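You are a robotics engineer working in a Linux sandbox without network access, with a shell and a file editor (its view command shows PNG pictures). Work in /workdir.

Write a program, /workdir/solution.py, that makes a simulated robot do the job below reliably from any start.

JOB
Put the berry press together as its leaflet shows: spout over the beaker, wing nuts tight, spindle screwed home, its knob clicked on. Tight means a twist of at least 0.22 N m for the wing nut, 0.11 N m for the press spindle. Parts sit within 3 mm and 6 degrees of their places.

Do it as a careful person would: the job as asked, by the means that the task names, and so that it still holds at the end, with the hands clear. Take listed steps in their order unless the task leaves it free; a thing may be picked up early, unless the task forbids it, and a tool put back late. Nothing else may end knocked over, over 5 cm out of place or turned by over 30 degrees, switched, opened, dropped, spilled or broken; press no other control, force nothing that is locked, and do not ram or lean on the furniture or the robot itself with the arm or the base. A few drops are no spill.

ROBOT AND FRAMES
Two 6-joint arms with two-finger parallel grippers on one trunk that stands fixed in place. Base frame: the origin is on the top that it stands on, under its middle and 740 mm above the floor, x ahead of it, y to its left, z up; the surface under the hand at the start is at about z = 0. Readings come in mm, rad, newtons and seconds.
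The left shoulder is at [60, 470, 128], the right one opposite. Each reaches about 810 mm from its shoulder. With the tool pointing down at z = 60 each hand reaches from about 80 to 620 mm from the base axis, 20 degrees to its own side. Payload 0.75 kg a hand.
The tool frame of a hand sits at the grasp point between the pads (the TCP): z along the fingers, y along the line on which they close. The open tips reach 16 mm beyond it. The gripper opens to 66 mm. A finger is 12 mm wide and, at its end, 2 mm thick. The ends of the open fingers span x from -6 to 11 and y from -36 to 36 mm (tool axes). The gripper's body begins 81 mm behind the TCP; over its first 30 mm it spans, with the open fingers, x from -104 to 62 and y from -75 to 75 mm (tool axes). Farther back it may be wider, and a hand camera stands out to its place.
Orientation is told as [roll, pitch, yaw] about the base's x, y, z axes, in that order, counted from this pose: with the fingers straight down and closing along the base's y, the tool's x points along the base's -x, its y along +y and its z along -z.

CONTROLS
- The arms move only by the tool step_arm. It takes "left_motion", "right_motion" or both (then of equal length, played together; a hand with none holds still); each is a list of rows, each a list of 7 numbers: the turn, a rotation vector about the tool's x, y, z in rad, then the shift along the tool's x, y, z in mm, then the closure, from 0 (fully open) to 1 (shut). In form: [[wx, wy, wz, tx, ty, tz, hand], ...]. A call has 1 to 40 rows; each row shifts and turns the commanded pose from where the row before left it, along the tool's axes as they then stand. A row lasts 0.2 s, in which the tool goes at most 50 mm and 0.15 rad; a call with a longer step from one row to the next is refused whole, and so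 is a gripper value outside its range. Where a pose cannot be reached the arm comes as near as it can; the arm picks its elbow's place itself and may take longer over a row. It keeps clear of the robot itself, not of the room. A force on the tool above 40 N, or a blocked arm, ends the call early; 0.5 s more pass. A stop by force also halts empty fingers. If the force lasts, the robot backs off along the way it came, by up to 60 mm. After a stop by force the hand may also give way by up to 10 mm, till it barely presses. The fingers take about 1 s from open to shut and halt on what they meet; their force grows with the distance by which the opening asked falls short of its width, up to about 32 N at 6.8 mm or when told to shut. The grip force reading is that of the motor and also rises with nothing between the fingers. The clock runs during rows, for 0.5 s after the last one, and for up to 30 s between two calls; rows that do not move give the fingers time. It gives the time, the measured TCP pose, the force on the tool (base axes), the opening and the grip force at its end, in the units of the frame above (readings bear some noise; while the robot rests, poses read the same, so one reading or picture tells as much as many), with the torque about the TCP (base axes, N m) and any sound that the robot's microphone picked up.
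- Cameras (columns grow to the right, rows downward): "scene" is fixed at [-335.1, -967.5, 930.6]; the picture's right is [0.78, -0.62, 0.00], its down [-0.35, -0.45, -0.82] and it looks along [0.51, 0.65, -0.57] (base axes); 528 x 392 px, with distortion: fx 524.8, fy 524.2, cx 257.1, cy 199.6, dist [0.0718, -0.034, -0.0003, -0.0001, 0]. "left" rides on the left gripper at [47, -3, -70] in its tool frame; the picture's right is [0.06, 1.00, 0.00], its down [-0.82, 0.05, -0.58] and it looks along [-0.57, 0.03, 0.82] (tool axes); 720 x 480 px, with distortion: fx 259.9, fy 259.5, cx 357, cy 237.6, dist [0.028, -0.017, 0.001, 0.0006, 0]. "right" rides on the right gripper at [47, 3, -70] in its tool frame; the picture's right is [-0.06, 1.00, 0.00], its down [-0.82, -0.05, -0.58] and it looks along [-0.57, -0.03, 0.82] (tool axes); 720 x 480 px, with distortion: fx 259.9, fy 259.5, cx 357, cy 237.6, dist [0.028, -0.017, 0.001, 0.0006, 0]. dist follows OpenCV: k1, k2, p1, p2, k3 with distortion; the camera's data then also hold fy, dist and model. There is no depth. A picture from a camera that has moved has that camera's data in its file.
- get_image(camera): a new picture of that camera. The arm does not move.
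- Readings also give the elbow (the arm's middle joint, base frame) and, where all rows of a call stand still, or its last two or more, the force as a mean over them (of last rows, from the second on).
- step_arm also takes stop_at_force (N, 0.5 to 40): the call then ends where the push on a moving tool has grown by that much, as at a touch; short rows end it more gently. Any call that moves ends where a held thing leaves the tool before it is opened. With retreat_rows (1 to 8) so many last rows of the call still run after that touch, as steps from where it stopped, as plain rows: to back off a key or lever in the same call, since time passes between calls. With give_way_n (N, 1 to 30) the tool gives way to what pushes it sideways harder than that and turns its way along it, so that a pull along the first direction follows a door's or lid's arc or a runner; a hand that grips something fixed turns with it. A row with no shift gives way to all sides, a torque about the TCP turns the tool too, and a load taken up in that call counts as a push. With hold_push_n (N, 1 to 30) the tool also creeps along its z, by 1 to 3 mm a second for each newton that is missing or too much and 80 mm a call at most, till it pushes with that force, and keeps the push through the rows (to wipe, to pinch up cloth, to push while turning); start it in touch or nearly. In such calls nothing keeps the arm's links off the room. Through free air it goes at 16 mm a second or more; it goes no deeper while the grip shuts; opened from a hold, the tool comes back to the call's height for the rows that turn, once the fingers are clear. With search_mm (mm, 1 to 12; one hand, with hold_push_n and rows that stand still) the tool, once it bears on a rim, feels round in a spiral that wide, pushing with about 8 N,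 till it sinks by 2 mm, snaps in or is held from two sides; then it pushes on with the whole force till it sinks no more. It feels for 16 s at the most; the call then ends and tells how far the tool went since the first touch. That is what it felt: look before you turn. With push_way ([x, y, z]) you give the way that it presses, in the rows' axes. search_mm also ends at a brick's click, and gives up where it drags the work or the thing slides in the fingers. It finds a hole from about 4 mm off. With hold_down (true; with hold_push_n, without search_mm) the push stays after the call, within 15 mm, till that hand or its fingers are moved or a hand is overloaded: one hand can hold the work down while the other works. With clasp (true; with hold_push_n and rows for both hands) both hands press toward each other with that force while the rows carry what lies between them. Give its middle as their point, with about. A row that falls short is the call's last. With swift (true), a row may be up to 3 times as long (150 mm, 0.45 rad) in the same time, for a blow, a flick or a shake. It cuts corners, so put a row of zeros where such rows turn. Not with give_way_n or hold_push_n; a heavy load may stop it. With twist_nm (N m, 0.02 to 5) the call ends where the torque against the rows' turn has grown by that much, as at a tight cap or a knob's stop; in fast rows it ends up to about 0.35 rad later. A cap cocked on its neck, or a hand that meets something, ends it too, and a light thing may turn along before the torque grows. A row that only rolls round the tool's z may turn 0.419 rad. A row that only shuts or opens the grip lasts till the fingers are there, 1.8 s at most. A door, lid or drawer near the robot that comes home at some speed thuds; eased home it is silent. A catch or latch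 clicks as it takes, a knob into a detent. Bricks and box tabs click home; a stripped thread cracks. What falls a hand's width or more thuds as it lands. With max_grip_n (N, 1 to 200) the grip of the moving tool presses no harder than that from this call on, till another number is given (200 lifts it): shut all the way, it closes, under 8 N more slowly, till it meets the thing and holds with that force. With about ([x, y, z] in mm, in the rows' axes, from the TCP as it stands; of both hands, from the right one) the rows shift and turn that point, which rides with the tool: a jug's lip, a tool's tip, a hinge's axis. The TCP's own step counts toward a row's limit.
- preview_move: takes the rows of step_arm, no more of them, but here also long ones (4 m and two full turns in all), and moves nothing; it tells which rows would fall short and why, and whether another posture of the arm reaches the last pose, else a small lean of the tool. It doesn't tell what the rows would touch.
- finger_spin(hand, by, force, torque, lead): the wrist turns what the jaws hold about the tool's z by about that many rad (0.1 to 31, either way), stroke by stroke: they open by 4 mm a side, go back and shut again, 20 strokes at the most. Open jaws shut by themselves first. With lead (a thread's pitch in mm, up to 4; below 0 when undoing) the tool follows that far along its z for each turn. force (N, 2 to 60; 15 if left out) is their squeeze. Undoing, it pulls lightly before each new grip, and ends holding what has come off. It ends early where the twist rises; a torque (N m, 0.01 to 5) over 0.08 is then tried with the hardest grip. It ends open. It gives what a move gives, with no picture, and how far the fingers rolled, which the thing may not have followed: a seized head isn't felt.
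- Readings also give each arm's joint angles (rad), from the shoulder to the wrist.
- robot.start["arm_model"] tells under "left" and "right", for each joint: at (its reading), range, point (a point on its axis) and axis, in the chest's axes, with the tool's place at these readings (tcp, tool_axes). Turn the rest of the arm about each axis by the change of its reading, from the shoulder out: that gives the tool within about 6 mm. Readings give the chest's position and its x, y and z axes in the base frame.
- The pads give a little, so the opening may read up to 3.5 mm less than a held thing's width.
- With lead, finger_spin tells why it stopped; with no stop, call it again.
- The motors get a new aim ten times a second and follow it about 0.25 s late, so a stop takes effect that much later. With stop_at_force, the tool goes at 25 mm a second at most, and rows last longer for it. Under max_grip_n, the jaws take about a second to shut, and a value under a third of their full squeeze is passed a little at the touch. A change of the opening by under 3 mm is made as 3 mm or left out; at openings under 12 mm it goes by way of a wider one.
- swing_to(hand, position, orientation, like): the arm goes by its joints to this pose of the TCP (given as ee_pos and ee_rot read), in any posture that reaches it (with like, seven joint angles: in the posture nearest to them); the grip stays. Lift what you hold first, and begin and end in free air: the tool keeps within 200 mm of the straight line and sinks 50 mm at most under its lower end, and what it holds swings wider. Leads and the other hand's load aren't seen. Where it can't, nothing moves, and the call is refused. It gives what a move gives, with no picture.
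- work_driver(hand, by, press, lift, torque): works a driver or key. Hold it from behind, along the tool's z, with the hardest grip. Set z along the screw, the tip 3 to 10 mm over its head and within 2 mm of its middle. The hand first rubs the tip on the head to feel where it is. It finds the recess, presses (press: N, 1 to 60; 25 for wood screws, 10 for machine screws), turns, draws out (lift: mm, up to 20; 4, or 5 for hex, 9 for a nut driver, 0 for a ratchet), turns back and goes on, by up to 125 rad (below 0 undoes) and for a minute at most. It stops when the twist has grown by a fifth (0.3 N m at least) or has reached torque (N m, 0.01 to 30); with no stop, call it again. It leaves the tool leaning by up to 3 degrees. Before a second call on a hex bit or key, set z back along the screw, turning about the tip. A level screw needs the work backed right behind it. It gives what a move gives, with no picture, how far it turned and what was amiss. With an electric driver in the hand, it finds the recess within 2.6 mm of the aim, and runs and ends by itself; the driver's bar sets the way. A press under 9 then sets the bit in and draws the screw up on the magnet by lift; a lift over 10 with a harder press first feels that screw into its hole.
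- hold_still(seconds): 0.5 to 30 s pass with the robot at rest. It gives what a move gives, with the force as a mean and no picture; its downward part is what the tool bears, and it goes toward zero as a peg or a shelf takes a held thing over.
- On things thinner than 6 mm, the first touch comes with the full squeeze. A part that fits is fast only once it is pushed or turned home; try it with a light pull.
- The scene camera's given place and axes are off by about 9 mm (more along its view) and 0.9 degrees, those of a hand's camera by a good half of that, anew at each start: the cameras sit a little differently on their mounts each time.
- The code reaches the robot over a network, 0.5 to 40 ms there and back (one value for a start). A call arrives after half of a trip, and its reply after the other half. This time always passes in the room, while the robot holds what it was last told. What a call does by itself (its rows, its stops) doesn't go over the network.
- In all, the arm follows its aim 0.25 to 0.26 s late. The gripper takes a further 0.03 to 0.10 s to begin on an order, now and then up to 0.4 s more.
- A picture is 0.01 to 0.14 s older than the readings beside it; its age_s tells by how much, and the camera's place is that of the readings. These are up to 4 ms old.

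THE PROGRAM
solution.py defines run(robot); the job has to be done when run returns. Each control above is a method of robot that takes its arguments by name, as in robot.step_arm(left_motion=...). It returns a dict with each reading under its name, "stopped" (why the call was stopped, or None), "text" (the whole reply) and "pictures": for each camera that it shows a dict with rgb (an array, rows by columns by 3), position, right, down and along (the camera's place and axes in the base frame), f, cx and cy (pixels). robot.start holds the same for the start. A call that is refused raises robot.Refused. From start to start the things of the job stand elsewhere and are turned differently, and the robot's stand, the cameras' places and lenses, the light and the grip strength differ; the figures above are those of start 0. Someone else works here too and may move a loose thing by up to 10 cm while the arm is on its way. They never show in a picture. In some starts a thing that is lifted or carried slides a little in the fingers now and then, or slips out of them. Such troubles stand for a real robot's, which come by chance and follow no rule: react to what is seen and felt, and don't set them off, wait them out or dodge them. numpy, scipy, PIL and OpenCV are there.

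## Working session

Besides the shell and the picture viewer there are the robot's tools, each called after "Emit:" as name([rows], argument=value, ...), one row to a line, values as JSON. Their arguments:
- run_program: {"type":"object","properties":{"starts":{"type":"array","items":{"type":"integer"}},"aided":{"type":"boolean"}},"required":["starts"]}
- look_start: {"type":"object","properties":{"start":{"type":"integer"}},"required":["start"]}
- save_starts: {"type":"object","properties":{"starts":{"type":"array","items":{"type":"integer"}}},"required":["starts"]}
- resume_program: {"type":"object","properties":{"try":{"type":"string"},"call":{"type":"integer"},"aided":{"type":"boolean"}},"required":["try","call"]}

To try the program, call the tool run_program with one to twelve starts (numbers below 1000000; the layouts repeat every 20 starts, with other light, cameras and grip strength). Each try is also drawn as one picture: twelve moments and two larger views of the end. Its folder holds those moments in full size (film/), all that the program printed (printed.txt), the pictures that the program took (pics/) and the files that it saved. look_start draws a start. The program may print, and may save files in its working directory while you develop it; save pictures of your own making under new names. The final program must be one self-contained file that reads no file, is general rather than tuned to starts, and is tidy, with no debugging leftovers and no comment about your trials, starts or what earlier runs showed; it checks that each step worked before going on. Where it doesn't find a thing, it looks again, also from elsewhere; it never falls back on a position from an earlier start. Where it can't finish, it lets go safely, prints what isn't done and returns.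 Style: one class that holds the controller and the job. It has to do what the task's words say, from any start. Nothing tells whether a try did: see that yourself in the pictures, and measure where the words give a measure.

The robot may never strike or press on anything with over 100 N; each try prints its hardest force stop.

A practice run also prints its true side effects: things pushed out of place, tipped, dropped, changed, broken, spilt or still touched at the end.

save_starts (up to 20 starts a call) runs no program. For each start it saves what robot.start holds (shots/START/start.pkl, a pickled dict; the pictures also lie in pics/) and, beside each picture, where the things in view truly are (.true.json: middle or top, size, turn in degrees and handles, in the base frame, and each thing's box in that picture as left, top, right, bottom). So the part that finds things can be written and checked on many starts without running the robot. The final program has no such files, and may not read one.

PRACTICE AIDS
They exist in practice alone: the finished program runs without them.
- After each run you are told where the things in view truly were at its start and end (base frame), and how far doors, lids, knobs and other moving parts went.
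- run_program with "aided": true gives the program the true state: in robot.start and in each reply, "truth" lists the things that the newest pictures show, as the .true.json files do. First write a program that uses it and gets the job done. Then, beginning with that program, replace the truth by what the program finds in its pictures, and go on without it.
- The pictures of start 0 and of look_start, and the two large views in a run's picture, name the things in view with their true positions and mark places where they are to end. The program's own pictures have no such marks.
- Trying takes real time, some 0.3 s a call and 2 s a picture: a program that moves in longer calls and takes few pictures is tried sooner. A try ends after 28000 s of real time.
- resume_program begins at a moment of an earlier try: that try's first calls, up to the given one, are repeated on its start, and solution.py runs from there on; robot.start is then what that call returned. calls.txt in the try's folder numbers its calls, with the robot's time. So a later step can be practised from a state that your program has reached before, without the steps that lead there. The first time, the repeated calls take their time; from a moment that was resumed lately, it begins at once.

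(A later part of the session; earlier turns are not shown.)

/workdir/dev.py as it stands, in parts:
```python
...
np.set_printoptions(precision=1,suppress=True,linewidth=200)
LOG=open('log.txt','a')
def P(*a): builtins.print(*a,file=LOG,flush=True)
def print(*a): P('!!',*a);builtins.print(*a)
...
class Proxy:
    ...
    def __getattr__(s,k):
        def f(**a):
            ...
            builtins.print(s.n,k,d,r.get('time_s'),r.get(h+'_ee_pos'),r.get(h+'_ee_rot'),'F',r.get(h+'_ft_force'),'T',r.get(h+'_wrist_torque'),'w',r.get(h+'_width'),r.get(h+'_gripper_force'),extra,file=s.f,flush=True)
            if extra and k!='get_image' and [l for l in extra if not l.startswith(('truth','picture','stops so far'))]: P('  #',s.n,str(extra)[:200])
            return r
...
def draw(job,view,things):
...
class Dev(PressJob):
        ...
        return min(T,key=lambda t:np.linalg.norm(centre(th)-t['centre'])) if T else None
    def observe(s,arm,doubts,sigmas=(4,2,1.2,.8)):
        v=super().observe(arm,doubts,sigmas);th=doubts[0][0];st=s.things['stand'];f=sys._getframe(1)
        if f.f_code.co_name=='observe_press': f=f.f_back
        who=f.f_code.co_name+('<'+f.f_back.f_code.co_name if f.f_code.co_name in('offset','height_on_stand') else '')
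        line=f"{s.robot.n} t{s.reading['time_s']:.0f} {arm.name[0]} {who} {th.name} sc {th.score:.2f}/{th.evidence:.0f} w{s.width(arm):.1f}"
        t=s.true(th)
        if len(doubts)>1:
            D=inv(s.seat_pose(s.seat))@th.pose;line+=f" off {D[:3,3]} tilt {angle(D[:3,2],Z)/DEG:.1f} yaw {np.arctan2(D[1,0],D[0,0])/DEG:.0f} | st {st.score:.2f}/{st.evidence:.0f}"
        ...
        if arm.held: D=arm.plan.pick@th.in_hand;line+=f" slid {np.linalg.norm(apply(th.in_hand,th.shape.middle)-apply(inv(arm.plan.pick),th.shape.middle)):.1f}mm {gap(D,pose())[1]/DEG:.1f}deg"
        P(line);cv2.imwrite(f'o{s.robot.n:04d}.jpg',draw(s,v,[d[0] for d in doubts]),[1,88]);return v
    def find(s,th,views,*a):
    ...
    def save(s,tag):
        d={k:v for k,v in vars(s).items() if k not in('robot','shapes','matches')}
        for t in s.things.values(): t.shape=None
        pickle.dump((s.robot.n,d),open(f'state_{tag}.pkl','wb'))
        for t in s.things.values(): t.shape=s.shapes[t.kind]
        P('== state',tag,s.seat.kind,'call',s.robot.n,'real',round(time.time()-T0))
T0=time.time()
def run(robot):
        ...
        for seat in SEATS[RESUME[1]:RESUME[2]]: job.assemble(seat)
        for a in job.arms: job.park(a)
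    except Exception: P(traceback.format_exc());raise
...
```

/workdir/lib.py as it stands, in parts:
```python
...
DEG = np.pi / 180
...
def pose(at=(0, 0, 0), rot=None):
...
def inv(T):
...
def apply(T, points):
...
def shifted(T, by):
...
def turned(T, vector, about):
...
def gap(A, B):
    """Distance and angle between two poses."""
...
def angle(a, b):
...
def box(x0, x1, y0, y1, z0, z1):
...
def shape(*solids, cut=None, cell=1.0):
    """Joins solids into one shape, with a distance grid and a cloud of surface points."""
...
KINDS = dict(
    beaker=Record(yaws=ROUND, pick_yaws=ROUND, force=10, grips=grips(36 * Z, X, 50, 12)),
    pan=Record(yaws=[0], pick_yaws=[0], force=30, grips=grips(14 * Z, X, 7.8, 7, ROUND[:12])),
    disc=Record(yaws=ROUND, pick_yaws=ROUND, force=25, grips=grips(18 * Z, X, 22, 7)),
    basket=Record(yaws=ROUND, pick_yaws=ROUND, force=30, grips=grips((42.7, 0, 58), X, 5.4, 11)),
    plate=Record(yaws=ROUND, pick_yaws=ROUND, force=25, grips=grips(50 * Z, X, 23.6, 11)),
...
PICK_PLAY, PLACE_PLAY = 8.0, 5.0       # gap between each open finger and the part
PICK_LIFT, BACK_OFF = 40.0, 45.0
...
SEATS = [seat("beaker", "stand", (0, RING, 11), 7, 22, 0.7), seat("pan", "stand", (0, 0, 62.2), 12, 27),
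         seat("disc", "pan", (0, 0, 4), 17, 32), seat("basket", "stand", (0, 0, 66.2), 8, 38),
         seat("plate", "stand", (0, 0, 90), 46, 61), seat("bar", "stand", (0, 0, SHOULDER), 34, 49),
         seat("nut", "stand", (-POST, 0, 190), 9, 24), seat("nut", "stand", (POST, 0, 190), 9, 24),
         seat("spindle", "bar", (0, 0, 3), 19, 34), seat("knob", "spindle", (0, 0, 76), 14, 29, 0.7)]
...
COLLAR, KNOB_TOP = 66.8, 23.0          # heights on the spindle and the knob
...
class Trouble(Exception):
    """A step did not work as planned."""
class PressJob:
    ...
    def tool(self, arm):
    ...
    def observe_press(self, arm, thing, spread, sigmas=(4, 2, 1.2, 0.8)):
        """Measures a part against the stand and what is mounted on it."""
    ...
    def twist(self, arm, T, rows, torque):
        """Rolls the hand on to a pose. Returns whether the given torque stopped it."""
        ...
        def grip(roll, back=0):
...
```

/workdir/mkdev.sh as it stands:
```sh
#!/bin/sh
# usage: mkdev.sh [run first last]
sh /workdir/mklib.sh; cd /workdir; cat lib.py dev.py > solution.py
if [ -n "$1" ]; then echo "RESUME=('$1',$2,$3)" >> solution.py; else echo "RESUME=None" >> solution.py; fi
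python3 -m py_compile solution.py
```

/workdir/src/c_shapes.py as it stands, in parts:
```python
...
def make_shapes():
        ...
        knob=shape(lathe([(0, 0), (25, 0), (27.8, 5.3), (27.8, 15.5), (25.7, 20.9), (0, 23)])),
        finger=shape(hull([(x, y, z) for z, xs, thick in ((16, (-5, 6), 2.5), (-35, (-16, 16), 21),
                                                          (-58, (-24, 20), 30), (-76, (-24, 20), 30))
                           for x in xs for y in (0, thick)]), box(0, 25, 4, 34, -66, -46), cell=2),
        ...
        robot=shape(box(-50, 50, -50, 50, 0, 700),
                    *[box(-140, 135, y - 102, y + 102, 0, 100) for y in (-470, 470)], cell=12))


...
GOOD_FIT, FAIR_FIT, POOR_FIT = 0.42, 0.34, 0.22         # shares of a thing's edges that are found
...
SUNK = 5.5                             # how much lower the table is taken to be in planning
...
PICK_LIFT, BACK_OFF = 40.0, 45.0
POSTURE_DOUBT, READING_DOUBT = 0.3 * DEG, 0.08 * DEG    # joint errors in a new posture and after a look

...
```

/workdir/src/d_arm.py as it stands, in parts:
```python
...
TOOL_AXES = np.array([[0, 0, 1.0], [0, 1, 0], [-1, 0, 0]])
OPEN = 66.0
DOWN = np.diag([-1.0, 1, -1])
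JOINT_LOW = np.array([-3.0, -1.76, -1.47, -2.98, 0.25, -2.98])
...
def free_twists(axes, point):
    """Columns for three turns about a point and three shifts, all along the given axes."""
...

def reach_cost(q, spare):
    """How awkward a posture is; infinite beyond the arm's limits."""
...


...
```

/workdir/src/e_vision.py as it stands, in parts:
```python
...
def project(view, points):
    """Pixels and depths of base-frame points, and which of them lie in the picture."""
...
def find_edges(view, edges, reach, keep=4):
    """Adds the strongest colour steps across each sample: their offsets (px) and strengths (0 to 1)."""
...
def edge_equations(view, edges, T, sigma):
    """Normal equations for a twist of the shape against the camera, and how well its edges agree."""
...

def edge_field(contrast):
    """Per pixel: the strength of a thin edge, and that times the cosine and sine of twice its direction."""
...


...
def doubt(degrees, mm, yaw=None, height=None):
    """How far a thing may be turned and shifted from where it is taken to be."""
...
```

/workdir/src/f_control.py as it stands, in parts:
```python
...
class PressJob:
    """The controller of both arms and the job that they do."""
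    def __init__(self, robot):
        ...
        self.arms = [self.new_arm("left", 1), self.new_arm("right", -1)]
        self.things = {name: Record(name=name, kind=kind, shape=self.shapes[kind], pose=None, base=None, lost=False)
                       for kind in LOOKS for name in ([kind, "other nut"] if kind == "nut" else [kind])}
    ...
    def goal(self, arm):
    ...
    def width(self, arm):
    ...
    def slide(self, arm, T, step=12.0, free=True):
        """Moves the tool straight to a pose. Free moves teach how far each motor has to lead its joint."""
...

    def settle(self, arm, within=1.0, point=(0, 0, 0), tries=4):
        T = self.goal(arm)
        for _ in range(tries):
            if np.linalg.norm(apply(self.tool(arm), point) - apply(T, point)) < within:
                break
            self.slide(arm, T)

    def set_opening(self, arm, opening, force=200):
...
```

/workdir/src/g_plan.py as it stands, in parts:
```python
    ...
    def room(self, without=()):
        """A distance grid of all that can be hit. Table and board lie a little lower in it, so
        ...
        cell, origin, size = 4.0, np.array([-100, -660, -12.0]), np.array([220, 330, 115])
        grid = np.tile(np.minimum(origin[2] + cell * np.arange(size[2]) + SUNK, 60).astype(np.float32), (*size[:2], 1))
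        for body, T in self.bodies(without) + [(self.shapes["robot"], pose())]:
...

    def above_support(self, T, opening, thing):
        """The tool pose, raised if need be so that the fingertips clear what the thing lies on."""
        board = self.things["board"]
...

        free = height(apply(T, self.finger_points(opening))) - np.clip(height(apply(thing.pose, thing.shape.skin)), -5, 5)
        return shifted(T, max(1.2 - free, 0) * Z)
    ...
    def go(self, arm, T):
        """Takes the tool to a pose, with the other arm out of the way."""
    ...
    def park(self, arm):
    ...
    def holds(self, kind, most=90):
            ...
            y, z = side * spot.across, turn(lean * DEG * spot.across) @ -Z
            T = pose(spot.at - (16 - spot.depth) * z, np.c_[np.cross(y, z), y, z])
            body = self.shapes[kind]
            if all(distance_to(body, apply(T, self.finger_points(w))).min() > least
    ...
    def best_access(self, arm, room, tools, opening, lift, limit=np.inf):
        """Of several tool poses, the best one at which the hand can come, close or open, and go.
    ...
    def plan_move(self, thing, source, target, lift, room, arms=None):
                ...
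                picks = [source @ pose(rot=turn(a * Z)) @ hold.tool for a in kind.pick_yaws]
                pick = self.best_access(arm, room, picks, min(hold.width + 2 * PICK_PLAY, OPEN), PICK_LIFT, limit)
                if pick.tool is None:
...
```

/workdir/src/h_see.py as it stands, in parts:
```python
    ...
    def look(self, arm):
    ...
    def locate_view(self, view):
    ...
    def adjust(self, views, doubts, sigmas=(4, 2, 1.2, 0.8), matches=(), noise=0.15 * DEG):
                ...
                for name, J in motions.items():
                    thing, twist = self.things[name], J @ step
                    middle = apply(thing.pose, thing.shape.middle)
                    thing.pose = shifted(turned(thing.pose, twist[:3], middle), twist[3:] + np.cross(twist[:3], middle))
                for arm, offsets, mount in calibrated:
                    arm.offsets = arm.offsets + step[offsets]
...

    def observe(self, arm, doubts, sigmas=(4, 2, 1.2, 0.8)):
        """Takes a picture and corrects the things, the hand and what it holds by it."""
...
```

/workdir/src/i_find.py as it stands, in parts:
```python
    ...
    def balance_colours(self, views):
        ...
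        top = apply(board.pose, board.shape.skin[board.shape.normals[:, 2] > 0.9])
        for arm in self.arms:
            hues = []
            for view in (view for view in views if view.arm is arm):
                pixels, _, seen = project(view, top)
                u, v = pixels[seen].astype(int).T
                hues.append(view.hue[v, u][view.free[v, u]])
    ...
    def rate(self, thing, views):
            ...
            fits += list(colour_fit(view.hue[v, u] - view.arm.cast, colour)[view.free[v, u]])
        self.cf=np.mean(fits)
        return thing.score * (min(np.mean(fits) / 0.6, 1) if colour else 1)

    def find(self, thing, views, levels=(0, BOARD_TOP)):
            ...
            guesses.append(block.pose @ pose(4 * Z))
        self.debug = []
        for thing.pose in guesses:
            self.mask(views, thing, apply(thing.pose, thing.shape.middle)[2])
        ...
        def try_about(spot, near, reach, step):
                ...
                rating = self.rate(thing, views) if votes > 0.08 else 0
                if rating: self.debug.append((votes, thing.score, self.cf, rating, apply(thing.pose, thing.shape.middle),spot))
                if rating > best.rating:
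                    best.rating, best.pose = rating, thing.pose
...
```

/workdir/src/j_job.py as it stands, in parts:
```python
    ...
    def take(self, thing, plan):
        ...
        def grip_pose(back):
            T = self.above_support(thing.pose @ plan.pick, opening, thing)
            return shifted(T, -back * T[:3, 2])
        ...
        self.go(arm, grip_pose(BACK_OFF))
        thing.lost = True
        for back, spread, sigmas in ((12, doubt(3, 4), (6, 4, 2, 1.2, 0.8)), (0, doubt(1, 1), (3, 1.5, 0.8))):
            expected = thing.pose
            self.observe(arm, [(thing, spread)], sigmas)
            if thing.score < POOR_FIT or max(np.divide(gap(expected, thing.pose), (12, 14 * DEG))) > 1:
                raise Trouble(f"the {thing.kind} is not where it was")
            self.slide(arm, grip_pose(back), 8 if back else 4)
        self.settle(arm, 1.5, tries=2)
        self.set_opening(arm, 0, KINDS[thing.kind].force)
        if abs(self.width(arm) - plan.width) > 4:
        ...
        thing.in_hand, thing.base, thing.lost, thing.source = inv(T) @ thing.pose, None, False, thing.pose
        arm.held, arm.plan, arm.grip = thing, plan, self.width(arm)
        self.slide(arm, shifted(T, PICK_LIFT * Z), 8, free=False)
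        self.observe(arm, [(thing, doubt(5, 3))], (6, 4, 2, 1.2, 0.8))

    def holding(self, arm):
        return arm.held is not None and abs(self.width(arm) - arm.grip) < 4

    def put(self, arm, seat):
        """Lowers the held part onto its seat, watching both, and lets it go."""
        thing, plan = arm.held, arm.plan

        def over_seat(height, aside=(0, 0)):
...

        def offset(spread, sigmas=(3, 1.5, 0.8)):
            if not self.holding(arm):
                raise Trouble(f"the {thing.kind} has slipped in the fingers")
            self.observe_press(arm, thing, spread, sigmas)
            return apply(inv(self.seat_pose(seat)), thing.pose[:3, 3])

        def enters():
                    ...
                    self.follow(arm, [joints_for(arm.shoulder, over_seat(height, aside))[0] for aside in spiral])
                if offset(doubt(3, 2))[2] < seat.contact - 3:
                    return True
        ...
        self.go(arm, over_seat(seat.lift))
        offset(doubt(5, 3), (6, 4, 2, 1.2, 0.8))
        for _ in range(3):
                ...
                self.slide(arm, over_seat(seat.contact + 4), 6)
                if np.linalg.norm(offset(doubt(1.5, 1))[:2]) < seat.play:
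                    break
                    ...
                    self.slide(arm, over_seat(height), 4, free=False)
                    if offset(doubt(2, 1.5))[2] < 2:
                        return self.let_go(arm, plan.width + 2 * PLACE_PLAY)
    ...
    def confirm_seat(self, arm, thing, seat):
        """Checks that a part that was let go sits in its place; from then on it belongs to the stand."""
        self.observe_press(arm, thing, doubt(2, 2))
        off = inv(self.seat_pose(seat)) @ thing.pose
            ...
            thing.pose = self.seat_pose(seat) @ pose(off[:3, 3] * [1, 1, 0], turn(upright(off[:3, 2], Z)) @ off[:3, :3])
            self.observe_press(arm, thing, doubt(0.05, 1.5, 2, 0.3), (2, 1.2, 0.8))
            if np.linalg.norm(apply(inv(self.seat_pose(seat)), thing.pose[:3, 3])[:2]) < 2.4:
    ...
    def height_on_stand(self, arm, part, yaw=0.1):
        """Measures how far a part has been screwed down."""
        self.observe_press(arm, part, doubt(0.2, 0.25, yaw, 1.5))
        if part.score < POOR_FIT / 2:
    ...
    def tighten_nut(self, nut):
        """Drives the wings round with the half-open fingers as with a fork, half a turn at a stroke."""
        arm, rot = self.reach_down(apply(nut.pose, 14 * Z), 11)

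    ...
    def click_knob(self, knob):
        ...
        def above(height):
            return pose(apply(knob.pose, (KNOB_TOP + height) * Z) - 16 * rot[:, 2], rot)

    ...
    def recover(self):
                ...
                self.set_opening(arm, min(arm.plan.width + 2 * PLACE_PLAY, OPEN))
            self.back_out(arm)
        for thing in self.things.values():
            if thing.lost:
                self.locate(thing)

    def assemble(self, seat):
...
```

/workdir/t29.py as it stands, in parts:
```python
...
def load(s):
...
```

View /workdir/v/m.jpg

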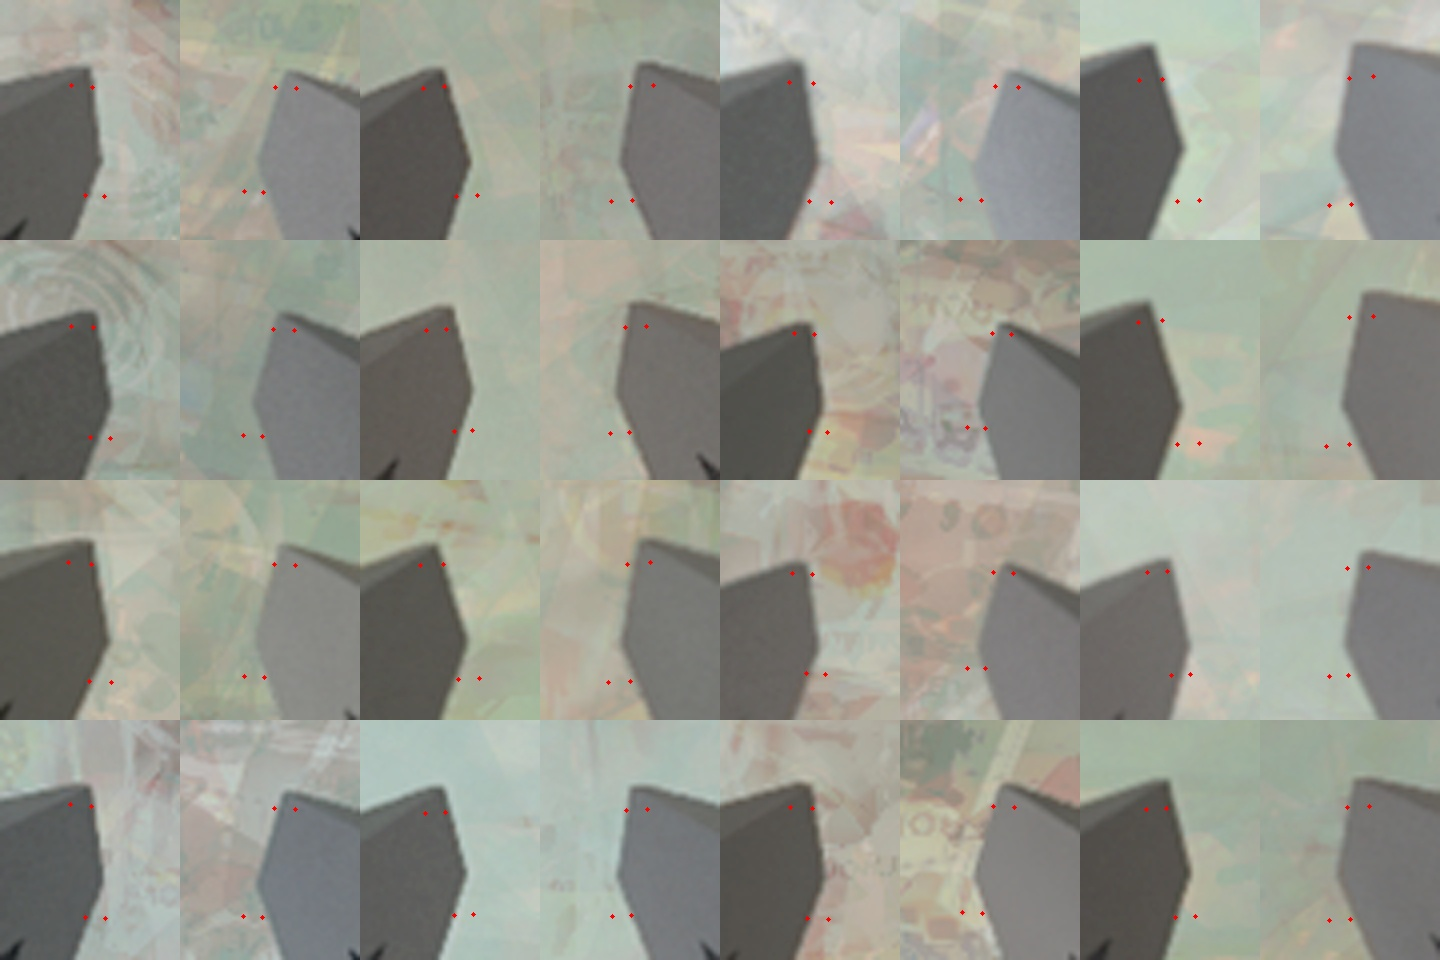

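View /workdir/v/m2.jpg

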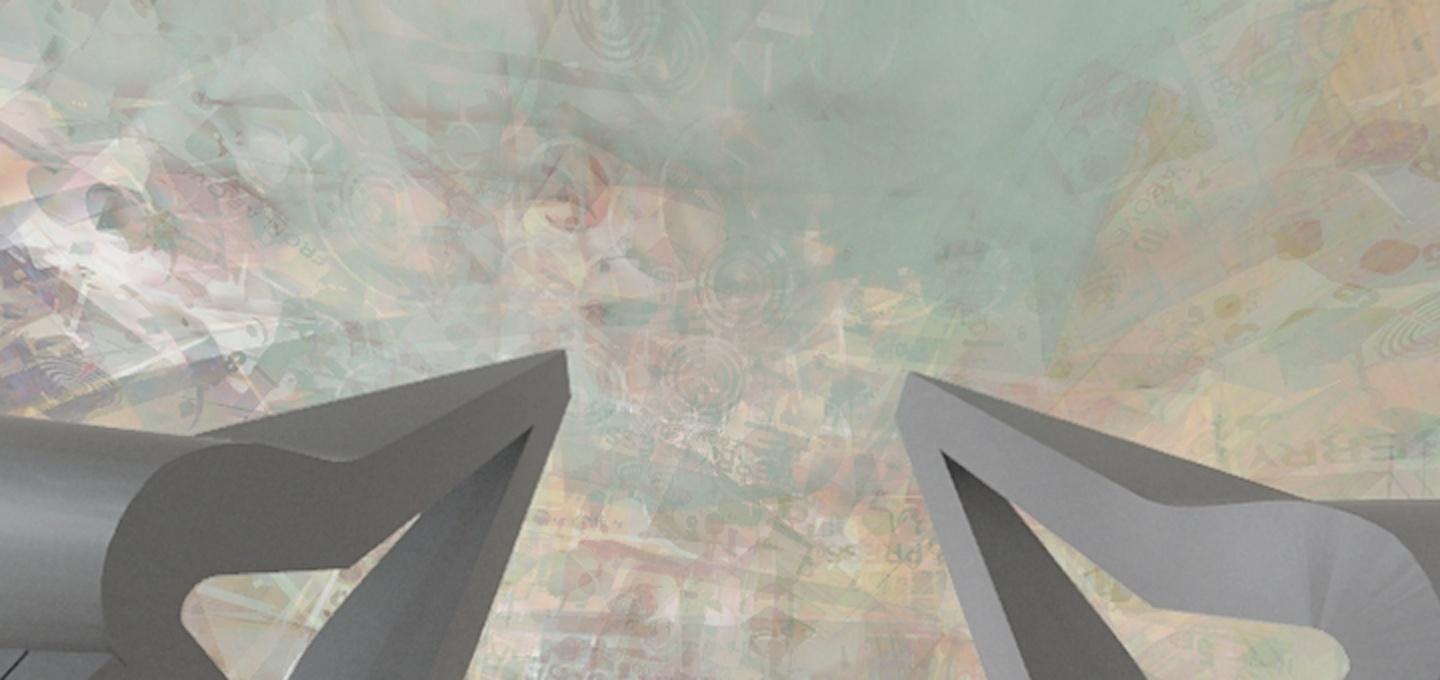

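```bash
cd /workdir
python3 - <<'E'
import re
def sub(f,a,b,n=1):
    s=open(f).read();assert a in s,(f,a);open(f,'w').write(s.replace(a,b,n))
sub('src/c_shapes.py','''((16, (-5, 6), 2.5), (-35, (-16, 16), 21),
                                                          (-58, (-24, 20), 30), (-76, (-24, 20), 30))''','''((16.5, (-2, 8), 2.5), (-35, (-16, 19), 21),
                                                          (-58, (-24, 22), 30), (-76, (-24, 22), 30))''')
sub('src/c_shapes.py','''                    *[box(-140, 135, y - 102, y + 102, 0, 100) for y in (-470, 470)], cell=12))''','''                    *[box(-140, front, y - half, y + half, 0, top) for y in (-470, 470)
                      for front, half, top in ((170, 80, 90), (135, 102, 70), (110, 60, 180))], cell=12))''')
sub('src/d_arm.py','''OPEN = 66.0
''','''OPEN, TIPS = 66.0, np.array([2.7, 0, 16.5])      # the widest opening; the point between the fingertips
''')
sub('src/g_plan.py','''            T = pose(spot.at - (16 - spot.depth) * z, np.c_[np.cross(y, z), y, z])
''','''            T = pose(spot.at + spot.depth * z, np.c_[np.cross(y, z), y, z]) @ pose(-TIPS)
''')
sub('src/g_plan.py','+ SUNK, 60)','+ SUNK, 80)')
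sub('src/d_arm.py','''def reach_cost(q, spare):''','''def twisted(T, twist, near):
    """A pose after a small twist, which is exact near the given point."""
    return shifted(turned(T, twist[:3], near), twist[3:] + np.cross(twist[:3], near))


def reach_cost(q, spare):''')
sub('src/d_arm.py','\n\n\n\ndef twisted','\n\n\ndef twisted')
sub('src/h_see.py','''                    thing, twist = self.things[name], J @ step
                    middle = apply(thing.pose, thing.shape.middle)
                    thing.pose = shifted(turned(thing.pose, twist[:3], middle), twist[3:] + np.cross(twist[:3], middle))
''','''                    thing = self.things[name]
                    thing.pose = twisted(thing.pose, J @ step, apply(thing.pose, thing.shape.middle))
''')
sub('src/e_vision.py','''def edge_field(contrast):''','''def best_fit(view, edges, motions, spread, starts):
    """How much of each motion brings edge samples, given in the base frame, best onto the picture's
    edges. Fits from many starts, since parallel edges are easily taken for one another."""
    random, near, best = np.random.default_rng(0), edges.local.mean(0), None
    for k in range(starts):
        x = random.normal(0, spread) * (k > 0) if k < 0.7 * starts else best.x + random.normal(0, spread / 2)
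        for sigma in (5, 2.5, 1.2):
            edges.pixels = project(view, apply(twisted(pose(), motions @ x, near), edges.local))[0]
            find_edges(view, edges, int(2 * sigma + 2))
            for _ in range(2):
                H, g, agreement = edge_equations(view, edges, twisted(pose(), motions @ x, near), sigma)
                x = x + np.linalg.solve(motions.T @ H @ motions + np.diag(spread ** -2.0), motions.T @ g - x / spread ** 2)
        rating = edges.weight @ agreement / (edges.weight.sum() + 20) - 0.004 * np.sum((x / spread) ** 2) - 0.01 * (k > 0)
        if best is None or rating > best.rating:
            best = Record(rating=rating, x=x)
    return best.x


def edge_field(contrast):''')
s=open('src/h_see.py').read()
s=s[:s.index('    def observe(self')]+'''    def base_edges(self, view, things, most=320):
        """A thinned set of the things' edge samples, in the base frame."""
        parts = [(thing.pose, self.edges_of(view, thing, 1)) for thing in things]
        edges = Record(local=np.vstack([apply(T, part.local) for T, part in parts]),
                       normals=np.vstack([part.normals for _, part in parts]),
                       weight=np.concatenate([part.weight for _, part in parts]))
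        every = len(edges.local) // most + 1
        return Record(local=edges.local[::every], normals=edges.normals[::every], weight=every * edges.weight[::every])

    def catch_up(self, view, thing, spread):
        """Moves a thing to where it fits the picture best. A held one slides about the fingertips."""
        edges, middle = self.base_edges(view, [thing]), apply(thing.pose, thing.shape.middle)
        motions = free_twists(np.eye(3), middle)
        if view.arm.held is thing:
            motions, spread = free_twists(view.tool[:3, :3].T, apply(view.tool, TIPS - 8 * Z)), np.array(SLIDE)
        if len(edges.local) > 10:
            thing.pose = twisted(thing.pose, motions @ best_fit(view, edges, motions, spread, 24), middle)

    def observe(self, arm, thing, spread, at_press=False):
        """Takes a picture and corrects a thing by it; at the press, against the stand and its parts."""
        view, stand = self.look(arm), self.things["stand"]
        press = [(part, doubt(0.05, 0.25)) for part in self.things.values() if part.base and part is not thing]
        press = [(stand, doubt(0.03, 0.4, 0.1, 0.1))] + press if at_press else []
        edges = press and self.base_edges(view, [part for part, _ in press] + [thing] * bool(thing.base))
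        if edges and len(edges.local) > 20:
            view.noise = view.noise + best_fit(view, edges, -view.twists, np.full(6, arm.doubt), 10)
            self.locate_view(view)
            if arm.held:
                arm.held.pose = view.tool @ arm.held.in_hand
        self.catch_up(view, thing, spread)
        self.adjust([view], [(thing, spread)] + press, (2, 1.2, 0.8), noise=READING_DOUBT)
        arm.goal, arm.noise, arm.doubt = arm.goal + view.noise - arm.noise, view.noise, READING_DOUBT
        if arm.held:
            arm.held.in_hand = inv(view.tool) @ arm.held.pose
        if at_press and stand.evidence > 60 and stand.score < POOR_FIT:
            stand.lost = True
            raise Trouble("the stand is not where it was")
        return view
'''
open('src/h_see.py','w').write(s)
sub('src/c_shapes.py','''POSTURE_DOUBT,''','''SLIDE = (2.5 * DEG, 7 * DEG, 5 * DEG, 3, 1.2, 3)        # how a held part may turn and shift, in tool axes
POSTURE_DOUBT,''')
E
```

```text
(no output)
```

```bash
cd /workdir && python3 - <<'E'
def sub(f,a,b,n=1):
    s=open(f).read();assert a in s,(f,a);open(f,'w').write(s.replace(a,b,n))
J='src/j_job.py'
sub(J,'''        thing.lost = True
        for back, spread, sigmas in ((12, doubt(3, 4), (6, 4, 2, 1.2, 0.8)), (0, doubt(1, 1), (3, 1.5, 0.8))):
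            expected = thing.pose
            self.observe(arm, [(thing, spread)], sigmas)
''','''        thing.lost = True
        thing.tried.append(self.goal(arm))
        for back, spread in ((12, doubt(2.5, 4, 4)), (0, doubt(1, 1))):
            expected = thing.pose
            self.observe(arm, thing, spread)
''')
sub(J,'''        self.settle(arm, 1.5, tries=2)
        self.set_opening(arm, 0, KINDS''','''        if self.settle(arm, 1.5, tries=2) > 4:
            raise Trouble(f"the hand does not get to the {thing.kind}")
        self.set_opening(arm, 0, KINDS''')
sub(J,'''        arm.held, arm.plan, arm.grip = thing, plan, self.width(arm)
        self.slide(arm, shifted(T, PICK_LIFT * Z), 8, free=False)
        self.observe(arm, [(thing, doubt(5, 3))], (6, 4, 2, 1.2, 0.8))
''','''        thing.in_hand[1, 3] -= apply(thing.in_hand @ plan.pick, TIPS)[1]
        arm.held, arm.plan, arm.grip, arm.misses = thing, plan, self.width(arm), 0
        self.slide(arm, shifted(T, PICK_LIFT * Z), 8, free=False)
        self.check_hold(arm)
        self.observe(arm, thing, doubt(2, 1.5))

    def set_back(self, arm):
        """Puts the held part down where it came from."""
        thing = arm.held
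        self.go(arm, shifted(thing.source, PICK_LIFT * Z) @ inv(thing.in_hand))
        self.check_hold(arm)
        self.observe(arm, thing, doubt(2, 1.5))
        self.slide(arm, self.above_support(thing.source @ inv(thing.in_hand), arm.grip, thing.shape, thing.source), 5, free=False)
        thing.lost = True
        self.let_go(arm, arm.plan.width + 2 * PICK_PLAY)
''')
sub(J,'self.above_support(thing.pose @ plan.pick, opening, thing)','self.above_support(thing.pose @ plan.pick, opening, thing.shape, thing.pose)')
sub('src/g_plan.py','def above_support(self, T, opening, thing):','def above_support(self, T, opening, body, at):')
sub('src/g_plan.py','apply(thing.pose, thing.shape.skin)), -5, 5)','apply(at, body.skin)), -5, 5)')
sub('src/g_plan.py','what the thing lies on','what a body lies on')
sub('src/g_plan.py','''                pick = self.best_access(''','''                picks = [T for T in picks if all(gap(T, tried)[1] > 25 * DEG for tried in thing.tried[-3:])]
                pick = self.best_access(''')
sub(J,'''        return arm.held is not None and abs(self.width(arm) - arm.grip) < 4
''','''        return arm.held is not None and abs(self.width(arm) - arm.grip) < 4

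    def check_hold(self, arm):
        if not self.holding(arm):
            raise Trouble(f"the {arm.held.kind} has slipped in the fingers")
''')
sub(J,'''        def offset(spread, sigmas=(3, 1.5, 0.8)):
            if not self.holding(arm):
                raise Trouble(f"the {thing.kind} has slipped in the fingers")
            self.observe_press(arm, thing, spread, sigmas)
''','''        def offset():
            self.check_hold(arm)
            self.observe(arm, thing, doubt(1.5, 1), at_press=True)
''')
s=open(J).read()
for a in('doubt(3, 2)','doubt(5, 3), (6, 4, 2, 1.2, 0.8)','doubt(1.5, 1)','doubt(2, 1.5)'): s=s.replace(f'offset({a})','offset()')
s=s.replace('self.observe_press(arm, thing, doubt(2, 2))','self.observe(arm, thing, doubt(2, 2), at_press=True)')
s=s.replace('self.observe_press(arm, thing, doubt(0.05, 1.5, 2, 0.3), (2, 1.2, 0.8))','self.observe(arm, thing, doubt(0.05, 1, 2, 0.3), at_press=True)')
s=s.replace('self.observe_press(arm, part, doubt(0.2, 0.25, yaw, 1.5))','self.observe(arm, part, doubt(0.2, 0.25, yaw, 1.5), at_press=True)')
s=s.replace('''            offset()
        raise Trouble(f"the {thing.kind} does not go onto its seat")''','''            offset()
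        arm.misses += 1
        raise Trouble(f"the {thing.kind} does not go onto its seat")''')
s=s.replace('''            self.back_out(arm)
        for thing in self.things.values():
''','''            self.back_out(arm)
            if arm.held and arm.misses > 1:
                self.set_back(arm)
        for thing in self.things.values():
''')
s=s.replace('''        for arm in self.arms:
            self.park(arm)


def run''','''        self.withdraw()

    def withdraw(self):
        """Leaves the hands empty and clear of everything."""
        for arm, action in product(self.arms, (self.back_out, self.set_back, self.park)):
            try:
                if arm.held or action != self.set_back:
                    action(arm)
            except Trouble as trouble:
                print(f"The {arm.name} arm could not withdraw as planned: {trouble}")


def run''')
s=s.replace('apply(nut.pose, 14 * Z), 11)','apply(nut.pose, 14 * Z), 11)')
s=s.replace('''            return pose(apply(knob.pose, (KNOB_TOP + height) * Z) - 16 * rot[:, 2], rot)''','''            return pose(apply(knob.pose, (KNOB_TOP + height) * Z), rot) @ pose(-TIPS)''')
open(J,'w').write(s)
F='src/f_control.py'
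sub(F,'base=None, lost=False)','base=None, lost=False, tried=[])')
sub(F,'''    def settle(self, arm, within=1.0, point=(0, 0, 0), tries=4):
        T = self.goal(arm)
        for _ in range(tries):
            if np.linalg.norm(apply(self.tool(arm), point) - apply(T, point)) < within:
                break
            self.slide(arm, T)
''','''    def settle(self, arm, within, tries=4):
        """Repeats the last move until the tool is close to its goal. Returns how far off it stays."""
        T = self.goal(arm)
        for _ in range(tries):
            if gap(self.tool(arm), T)[0] > within:
                self.slide(arm, T)
        return gap(self.tool(arm), T)[0]
''')
sub('src/i_find.py','''        self.cf=np.mean(fits)
''','')
sub('src/i_find.py','''        self.debug = []
''','')
sub('src/i_find.py','''                if rating: self.debug.append((votes, thing.score, self.cf, rating, apply(thing.pose, thing.shape.middle),spot))
''','')
D='dev.py'
sub(D,'''    def observe(s,arm,doubts,sigmas=(4,2,1.2,.8)):
        v=super().observe(arm,doubts,sigmas);th=doubts[0][0];st=s.things['stand'];f=sys._getframe(1)
        if f.f_code.co_name=='observe_press': f=f.f_back
''','''    def snapshot(s):
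        d={k:v for k,v in vars(s).items() if k not in('robot','shapes','matches','reading')}
        d['reading']={k:v for k,v in s.reading.items() if k not in('pictures','truth','arm_model')}
        for t in s.things.values(): t.shape=None
        b=pickle.dumps(d)
        for t in s.things.values(): t.shape=s.shapes[t.kind]
        return b
    def observe(s,arm,th,spread,at_press=False):
        before=s.snapshot();t0=time.time()
        try: v=super().observe(arm,th,spread,at_press)
        finally: pickle.dump((s.robot.n,before,arm.name,th.name,spread,at_press,s.robot.truth),OBS);OBS.flush()
        st=s.things['stand'];f=sys._getframe(1)
''')
sub(D,'if len(doubts)>1:','if at_press:')
sub(D,"draw(s,v,[d[0] for d in doubts])","draw(s,v,[th]+[p for p in s.things.values() if at_press and (p.base or p is st)])")
sub(D,"P(line);","P(line+f' {time.time()-t0:.1f}s');")
sub(D,"LOG=open('log.txt','a')","LOG=open('log.txt','a');OBS=open('obs.pkl','ab')")
sub(D,"if extra and k!='get_image' and [l for l in extra if not l.startswith(('truth','picture','stops so far'))]: P('  #',s.n,str(extra)[:200])","""extra=[l for l in extra if not l.startswith(('truth','picture','stops so far'))]
            if extra: P('  #',s.n,str(extra)[:160])""")
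sub(D,"for a in job.arms: job.park(a)","job.withdraw()")
sub(D,"""        d={k:v for k,v in vars(s).items() if k not in('robot','shapes','matches')}
        for t in s.things.values(): t.shape=None
        pickle.dump((s.robot.n,d),open(f'state_{tag}.pkl','wb'))
        for t in s.things.values(): t.shape=s.shapes[t.kind]
""","""        pickle.dump((s.robot.n,pickle.loads(s.snapshot())),open(f'state_{tag}.pkl','wb'))
""")
E
sh mkdev.sh; cat > t30.py <<'E'
# planner on the found layouts
import os;os.environ['OMP_NUM_THREADS']='1'
from dev0 import *
import sys
def one(s):
    start=pickle.load(open(f'/workdir/shots/{s}/start.pkl','rb'));job=PressJob(Record(start=start));F=pickle.load(open(f'cal/found{s}.pkl','rb'));out=[];t0=time.time()
    for n,T in F.items(): job.things['other nut' if n=='nut2' else n].pose=T
    for seat in SEATS:
        loose=[t for t in job.things.values() if t.kind==seat.kind and not t.base]
        plans=[(job.plan_move(t,t.pose,job.seat_pose(seat),seat.lift,job.room([t])),t) for t in loose];ok=[p for p in plans if p[0]]
        if ok:
            p,t=min(ok,key=lambda i:i[0].cost);out.append(f"{seat.kind[:3]} {p.arm.name[0]}{p.cost:.1f}/{angle((t.pose@p.pick)[:3,2],-Z)/DEG:.0f}/{angle(p.place[:3,2],-Z)/DEG:.0f}")
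        else: t=loose[0];out.append(f'**{seat.kind} NONE**')
        t.pose=job.seat_pose(seat);t.base=job.things['stand']
        if seat.kind=='nut': t.pose=shifted(t.pose,-7*Z)
        if seat.kind=='spindle': t.pose=shifted(t.pose,-12.5*Z)
    return f'{s} {time.time()-t0:.0f}s '+' '.join(out)
if __name__=='__main__':
    from multiprocessing import Pool
    with Pool(2) as p:
        for r in p.imap(one,[int(a) for a in sys.argv[1:]] or range(20)): print(r,flush=True)
E
time python3 t30.py
```

```text
0 16s bea l0.2/14/15 pan l1.4/40/40 dis r0.6/25/25 bas r0.0/0/0 pla r0.0/5/5 bar r0.1/10/10 nut r2.7/9/80 **nut NONE** spi l1.1/35/45 kno r0.2/15/15
1 18s bea l0.0/1/0 pan l0.1/10/10 dis l0.1/10/10 bas r0.0/5/5 pla r0.1/10/10 bar r0.3/16/15 nut r1.5/32/60 nut r1.8/20/70 spi l0.6/30/30 kno r0.5/23/25
2 19s bea l0.7/5/20 pan l0.1/6/5 dis l0.0/5/5 bas r0.0/0/0 pla r0.0/1/0 bar r0.1/1/5 nut r1.2/38/50 nut r1.3/41/50 spi l0.8/37/35 kno r0.1/4/5
3 20s bea l0.2/23/0 pan l0.0/5/5 dis l0.0/1/0 bas r0.1/5/5 pla r0.1/6/15 bar r0.3/20/20 nut l1.8/23/70 nut r2.1/13/80 spi l1.3/22/60 kno r0.4/23/25
4 21s bea l0.2/24/5 pan l0.1/10/10 dis l0.2/2/10 bas r0.0/5/5 pla r0.2/20/15 bar r0.3/20/20 nut r1.5/30/60 nut r3.2/22/80 spi l2.8/44/60 kno r0.4/13/25
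5 23s bea l0.1/17/5 pan l0.0/5/5 dis l0.0/1/0 bas r0.7/20/20 pla r1.0/30/30 bar r1.1/35/35 nut l0.0/1/0 nut r1.1/39/45 spi l1.4/24/60 kno r1.1/36/40
6 24s bea l0.0/1/0 pan l0.0/5/5 dis l0.0/0/0 bas r0.3/20/20 pla r0.5/25/25 bar r0.8/30/30 nut r1.2/37/50 nut l1.3/38/50 spi l1.7/40/60 kno r0.9/35/35
7 19s bea l0.0/1/0 pan l0.0/5/5 dis l0.0/0/0 bas r0.0/5/5 pla r0.2/15/15 bar r0.3/20/20 nut l2.7/8/80 **nut NONE** spi l0.2/15/15 kno r0.5/25/25
8 25s bea l0.2/20/5 pan l0.0/5/5 dis l0.0/0/0 bas r0.2/15/15 pla r0.4/20/20 bar r0.6/20/25 nut r1.5/32/60 nut r1.5/41/50 spi l5.1/46/80 kno r0.8/29/30
9 22s bea l0.2/15/15 pan l0.1/5/5 dis l0.0/0/0 bas r0.0/0/0 pla r0.0/4/10 bar r0.1/10/10 nut r1.4/41/50 **nut NONE** spi l0.8/36/35 kno r0.3/20/20
10 20s bea l0.3/16/15 pan l1.5/35/35 dis r0.3/10/10 bas r0.0/0/0 pla r0.0/0/0 bar r0.1/7/5 nut r1.6/35/60 nut r2.2/21/70 spi l1.1/34/45 kno r0.2/8/20
11 19s bea l0.0/1/0 pan l0.0/5/5 dis l0.0/0/0 bas l0.3/19/20 pla r2.6/50/50 bar l0.3/15/15 nut l0.0/3/5 **nut NONE** spi l2.2/44/60 kno l0.8/36/35
12 16s bea l0.0/1/0 pan l0.0/6/5 dis l0.0/1/0 bas r0.6/20/20 pla l0.2/11/20 bar r1.1/35/35 nut l1.4/39/50 nut r2.4/11/80 spi l1.1/32/50 kno l0.6/29/25
13 15s bea l0.0/1/0 pan l0.1/5/5 dis l0.0/0/0 bas r0.0/5/5 pla r0.1/10/10 bar r0.2/15/15 nut l2.1/28/70 **nut NONE** **spindle NONE** kno r0.4/18/20
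14 22s bea l0.3/17/20 pan l1.3/40/40 dis r0.1/5/5 bas r0.0/1/0 pla r0.0/1/0 bar r0.1/6/5 nut r1.3/41/50 nut r1.5/30/60 spi l1.9/41/45 kno r0.3/15/15
15 23s bea l0.1/10/10 pan l0.0/5/5 dis l0.0/0/0 bas r0.6/20/20 pla r0.7/19/30 bar l0.8/35/35 nut r1.4/29/60 nut l3.1/50/70 spi l1.0/40/40 kno l0.2/20/15
16 19s bea l0.2/21/5 pan l0.1/5/5 dis l0.8/19/20 bas r0.6/20/20 pla r0.9/29/30 bar r1.1/35/35 nut r1.4/27/60 nut r1.4/44/50 spi l2.4/2/80 kno l0.2/20/15
17 18s bea l0.2/10/15 pan l0.0/5/5 dis l0.0/6/5 bas r0.2/15/15 pla r0.4/24/20 bar r0.6/25/25 nut r1.1/41/45 nut r1.3/45/45 spi l2.3/32/60 kno r0.8/31/30
18 20s bea l0.0/1/0 pan l0.1/5/5 dis l0.1/8/5 bas r0.0/1/0 pla r0.0/4/5 bar r0.1/11/10 nut r1.2/42/45 nut r1.3/40/50 spi l1.8/48/45 kno r0.2/15/15
19 20s bea l0.0/1/0 pan l0.0/5/5 dis l0.1/5/5 bas r0.0/0/0 pla r0.0/5/5 bar r0.1/10/10 nut r1.3/42/50 nut r1.9/23/70 spi l3.1/27/80 kno r0.4/22/20
real	4m17.351s
user	7m16.568s
sys	1m0.348s
```

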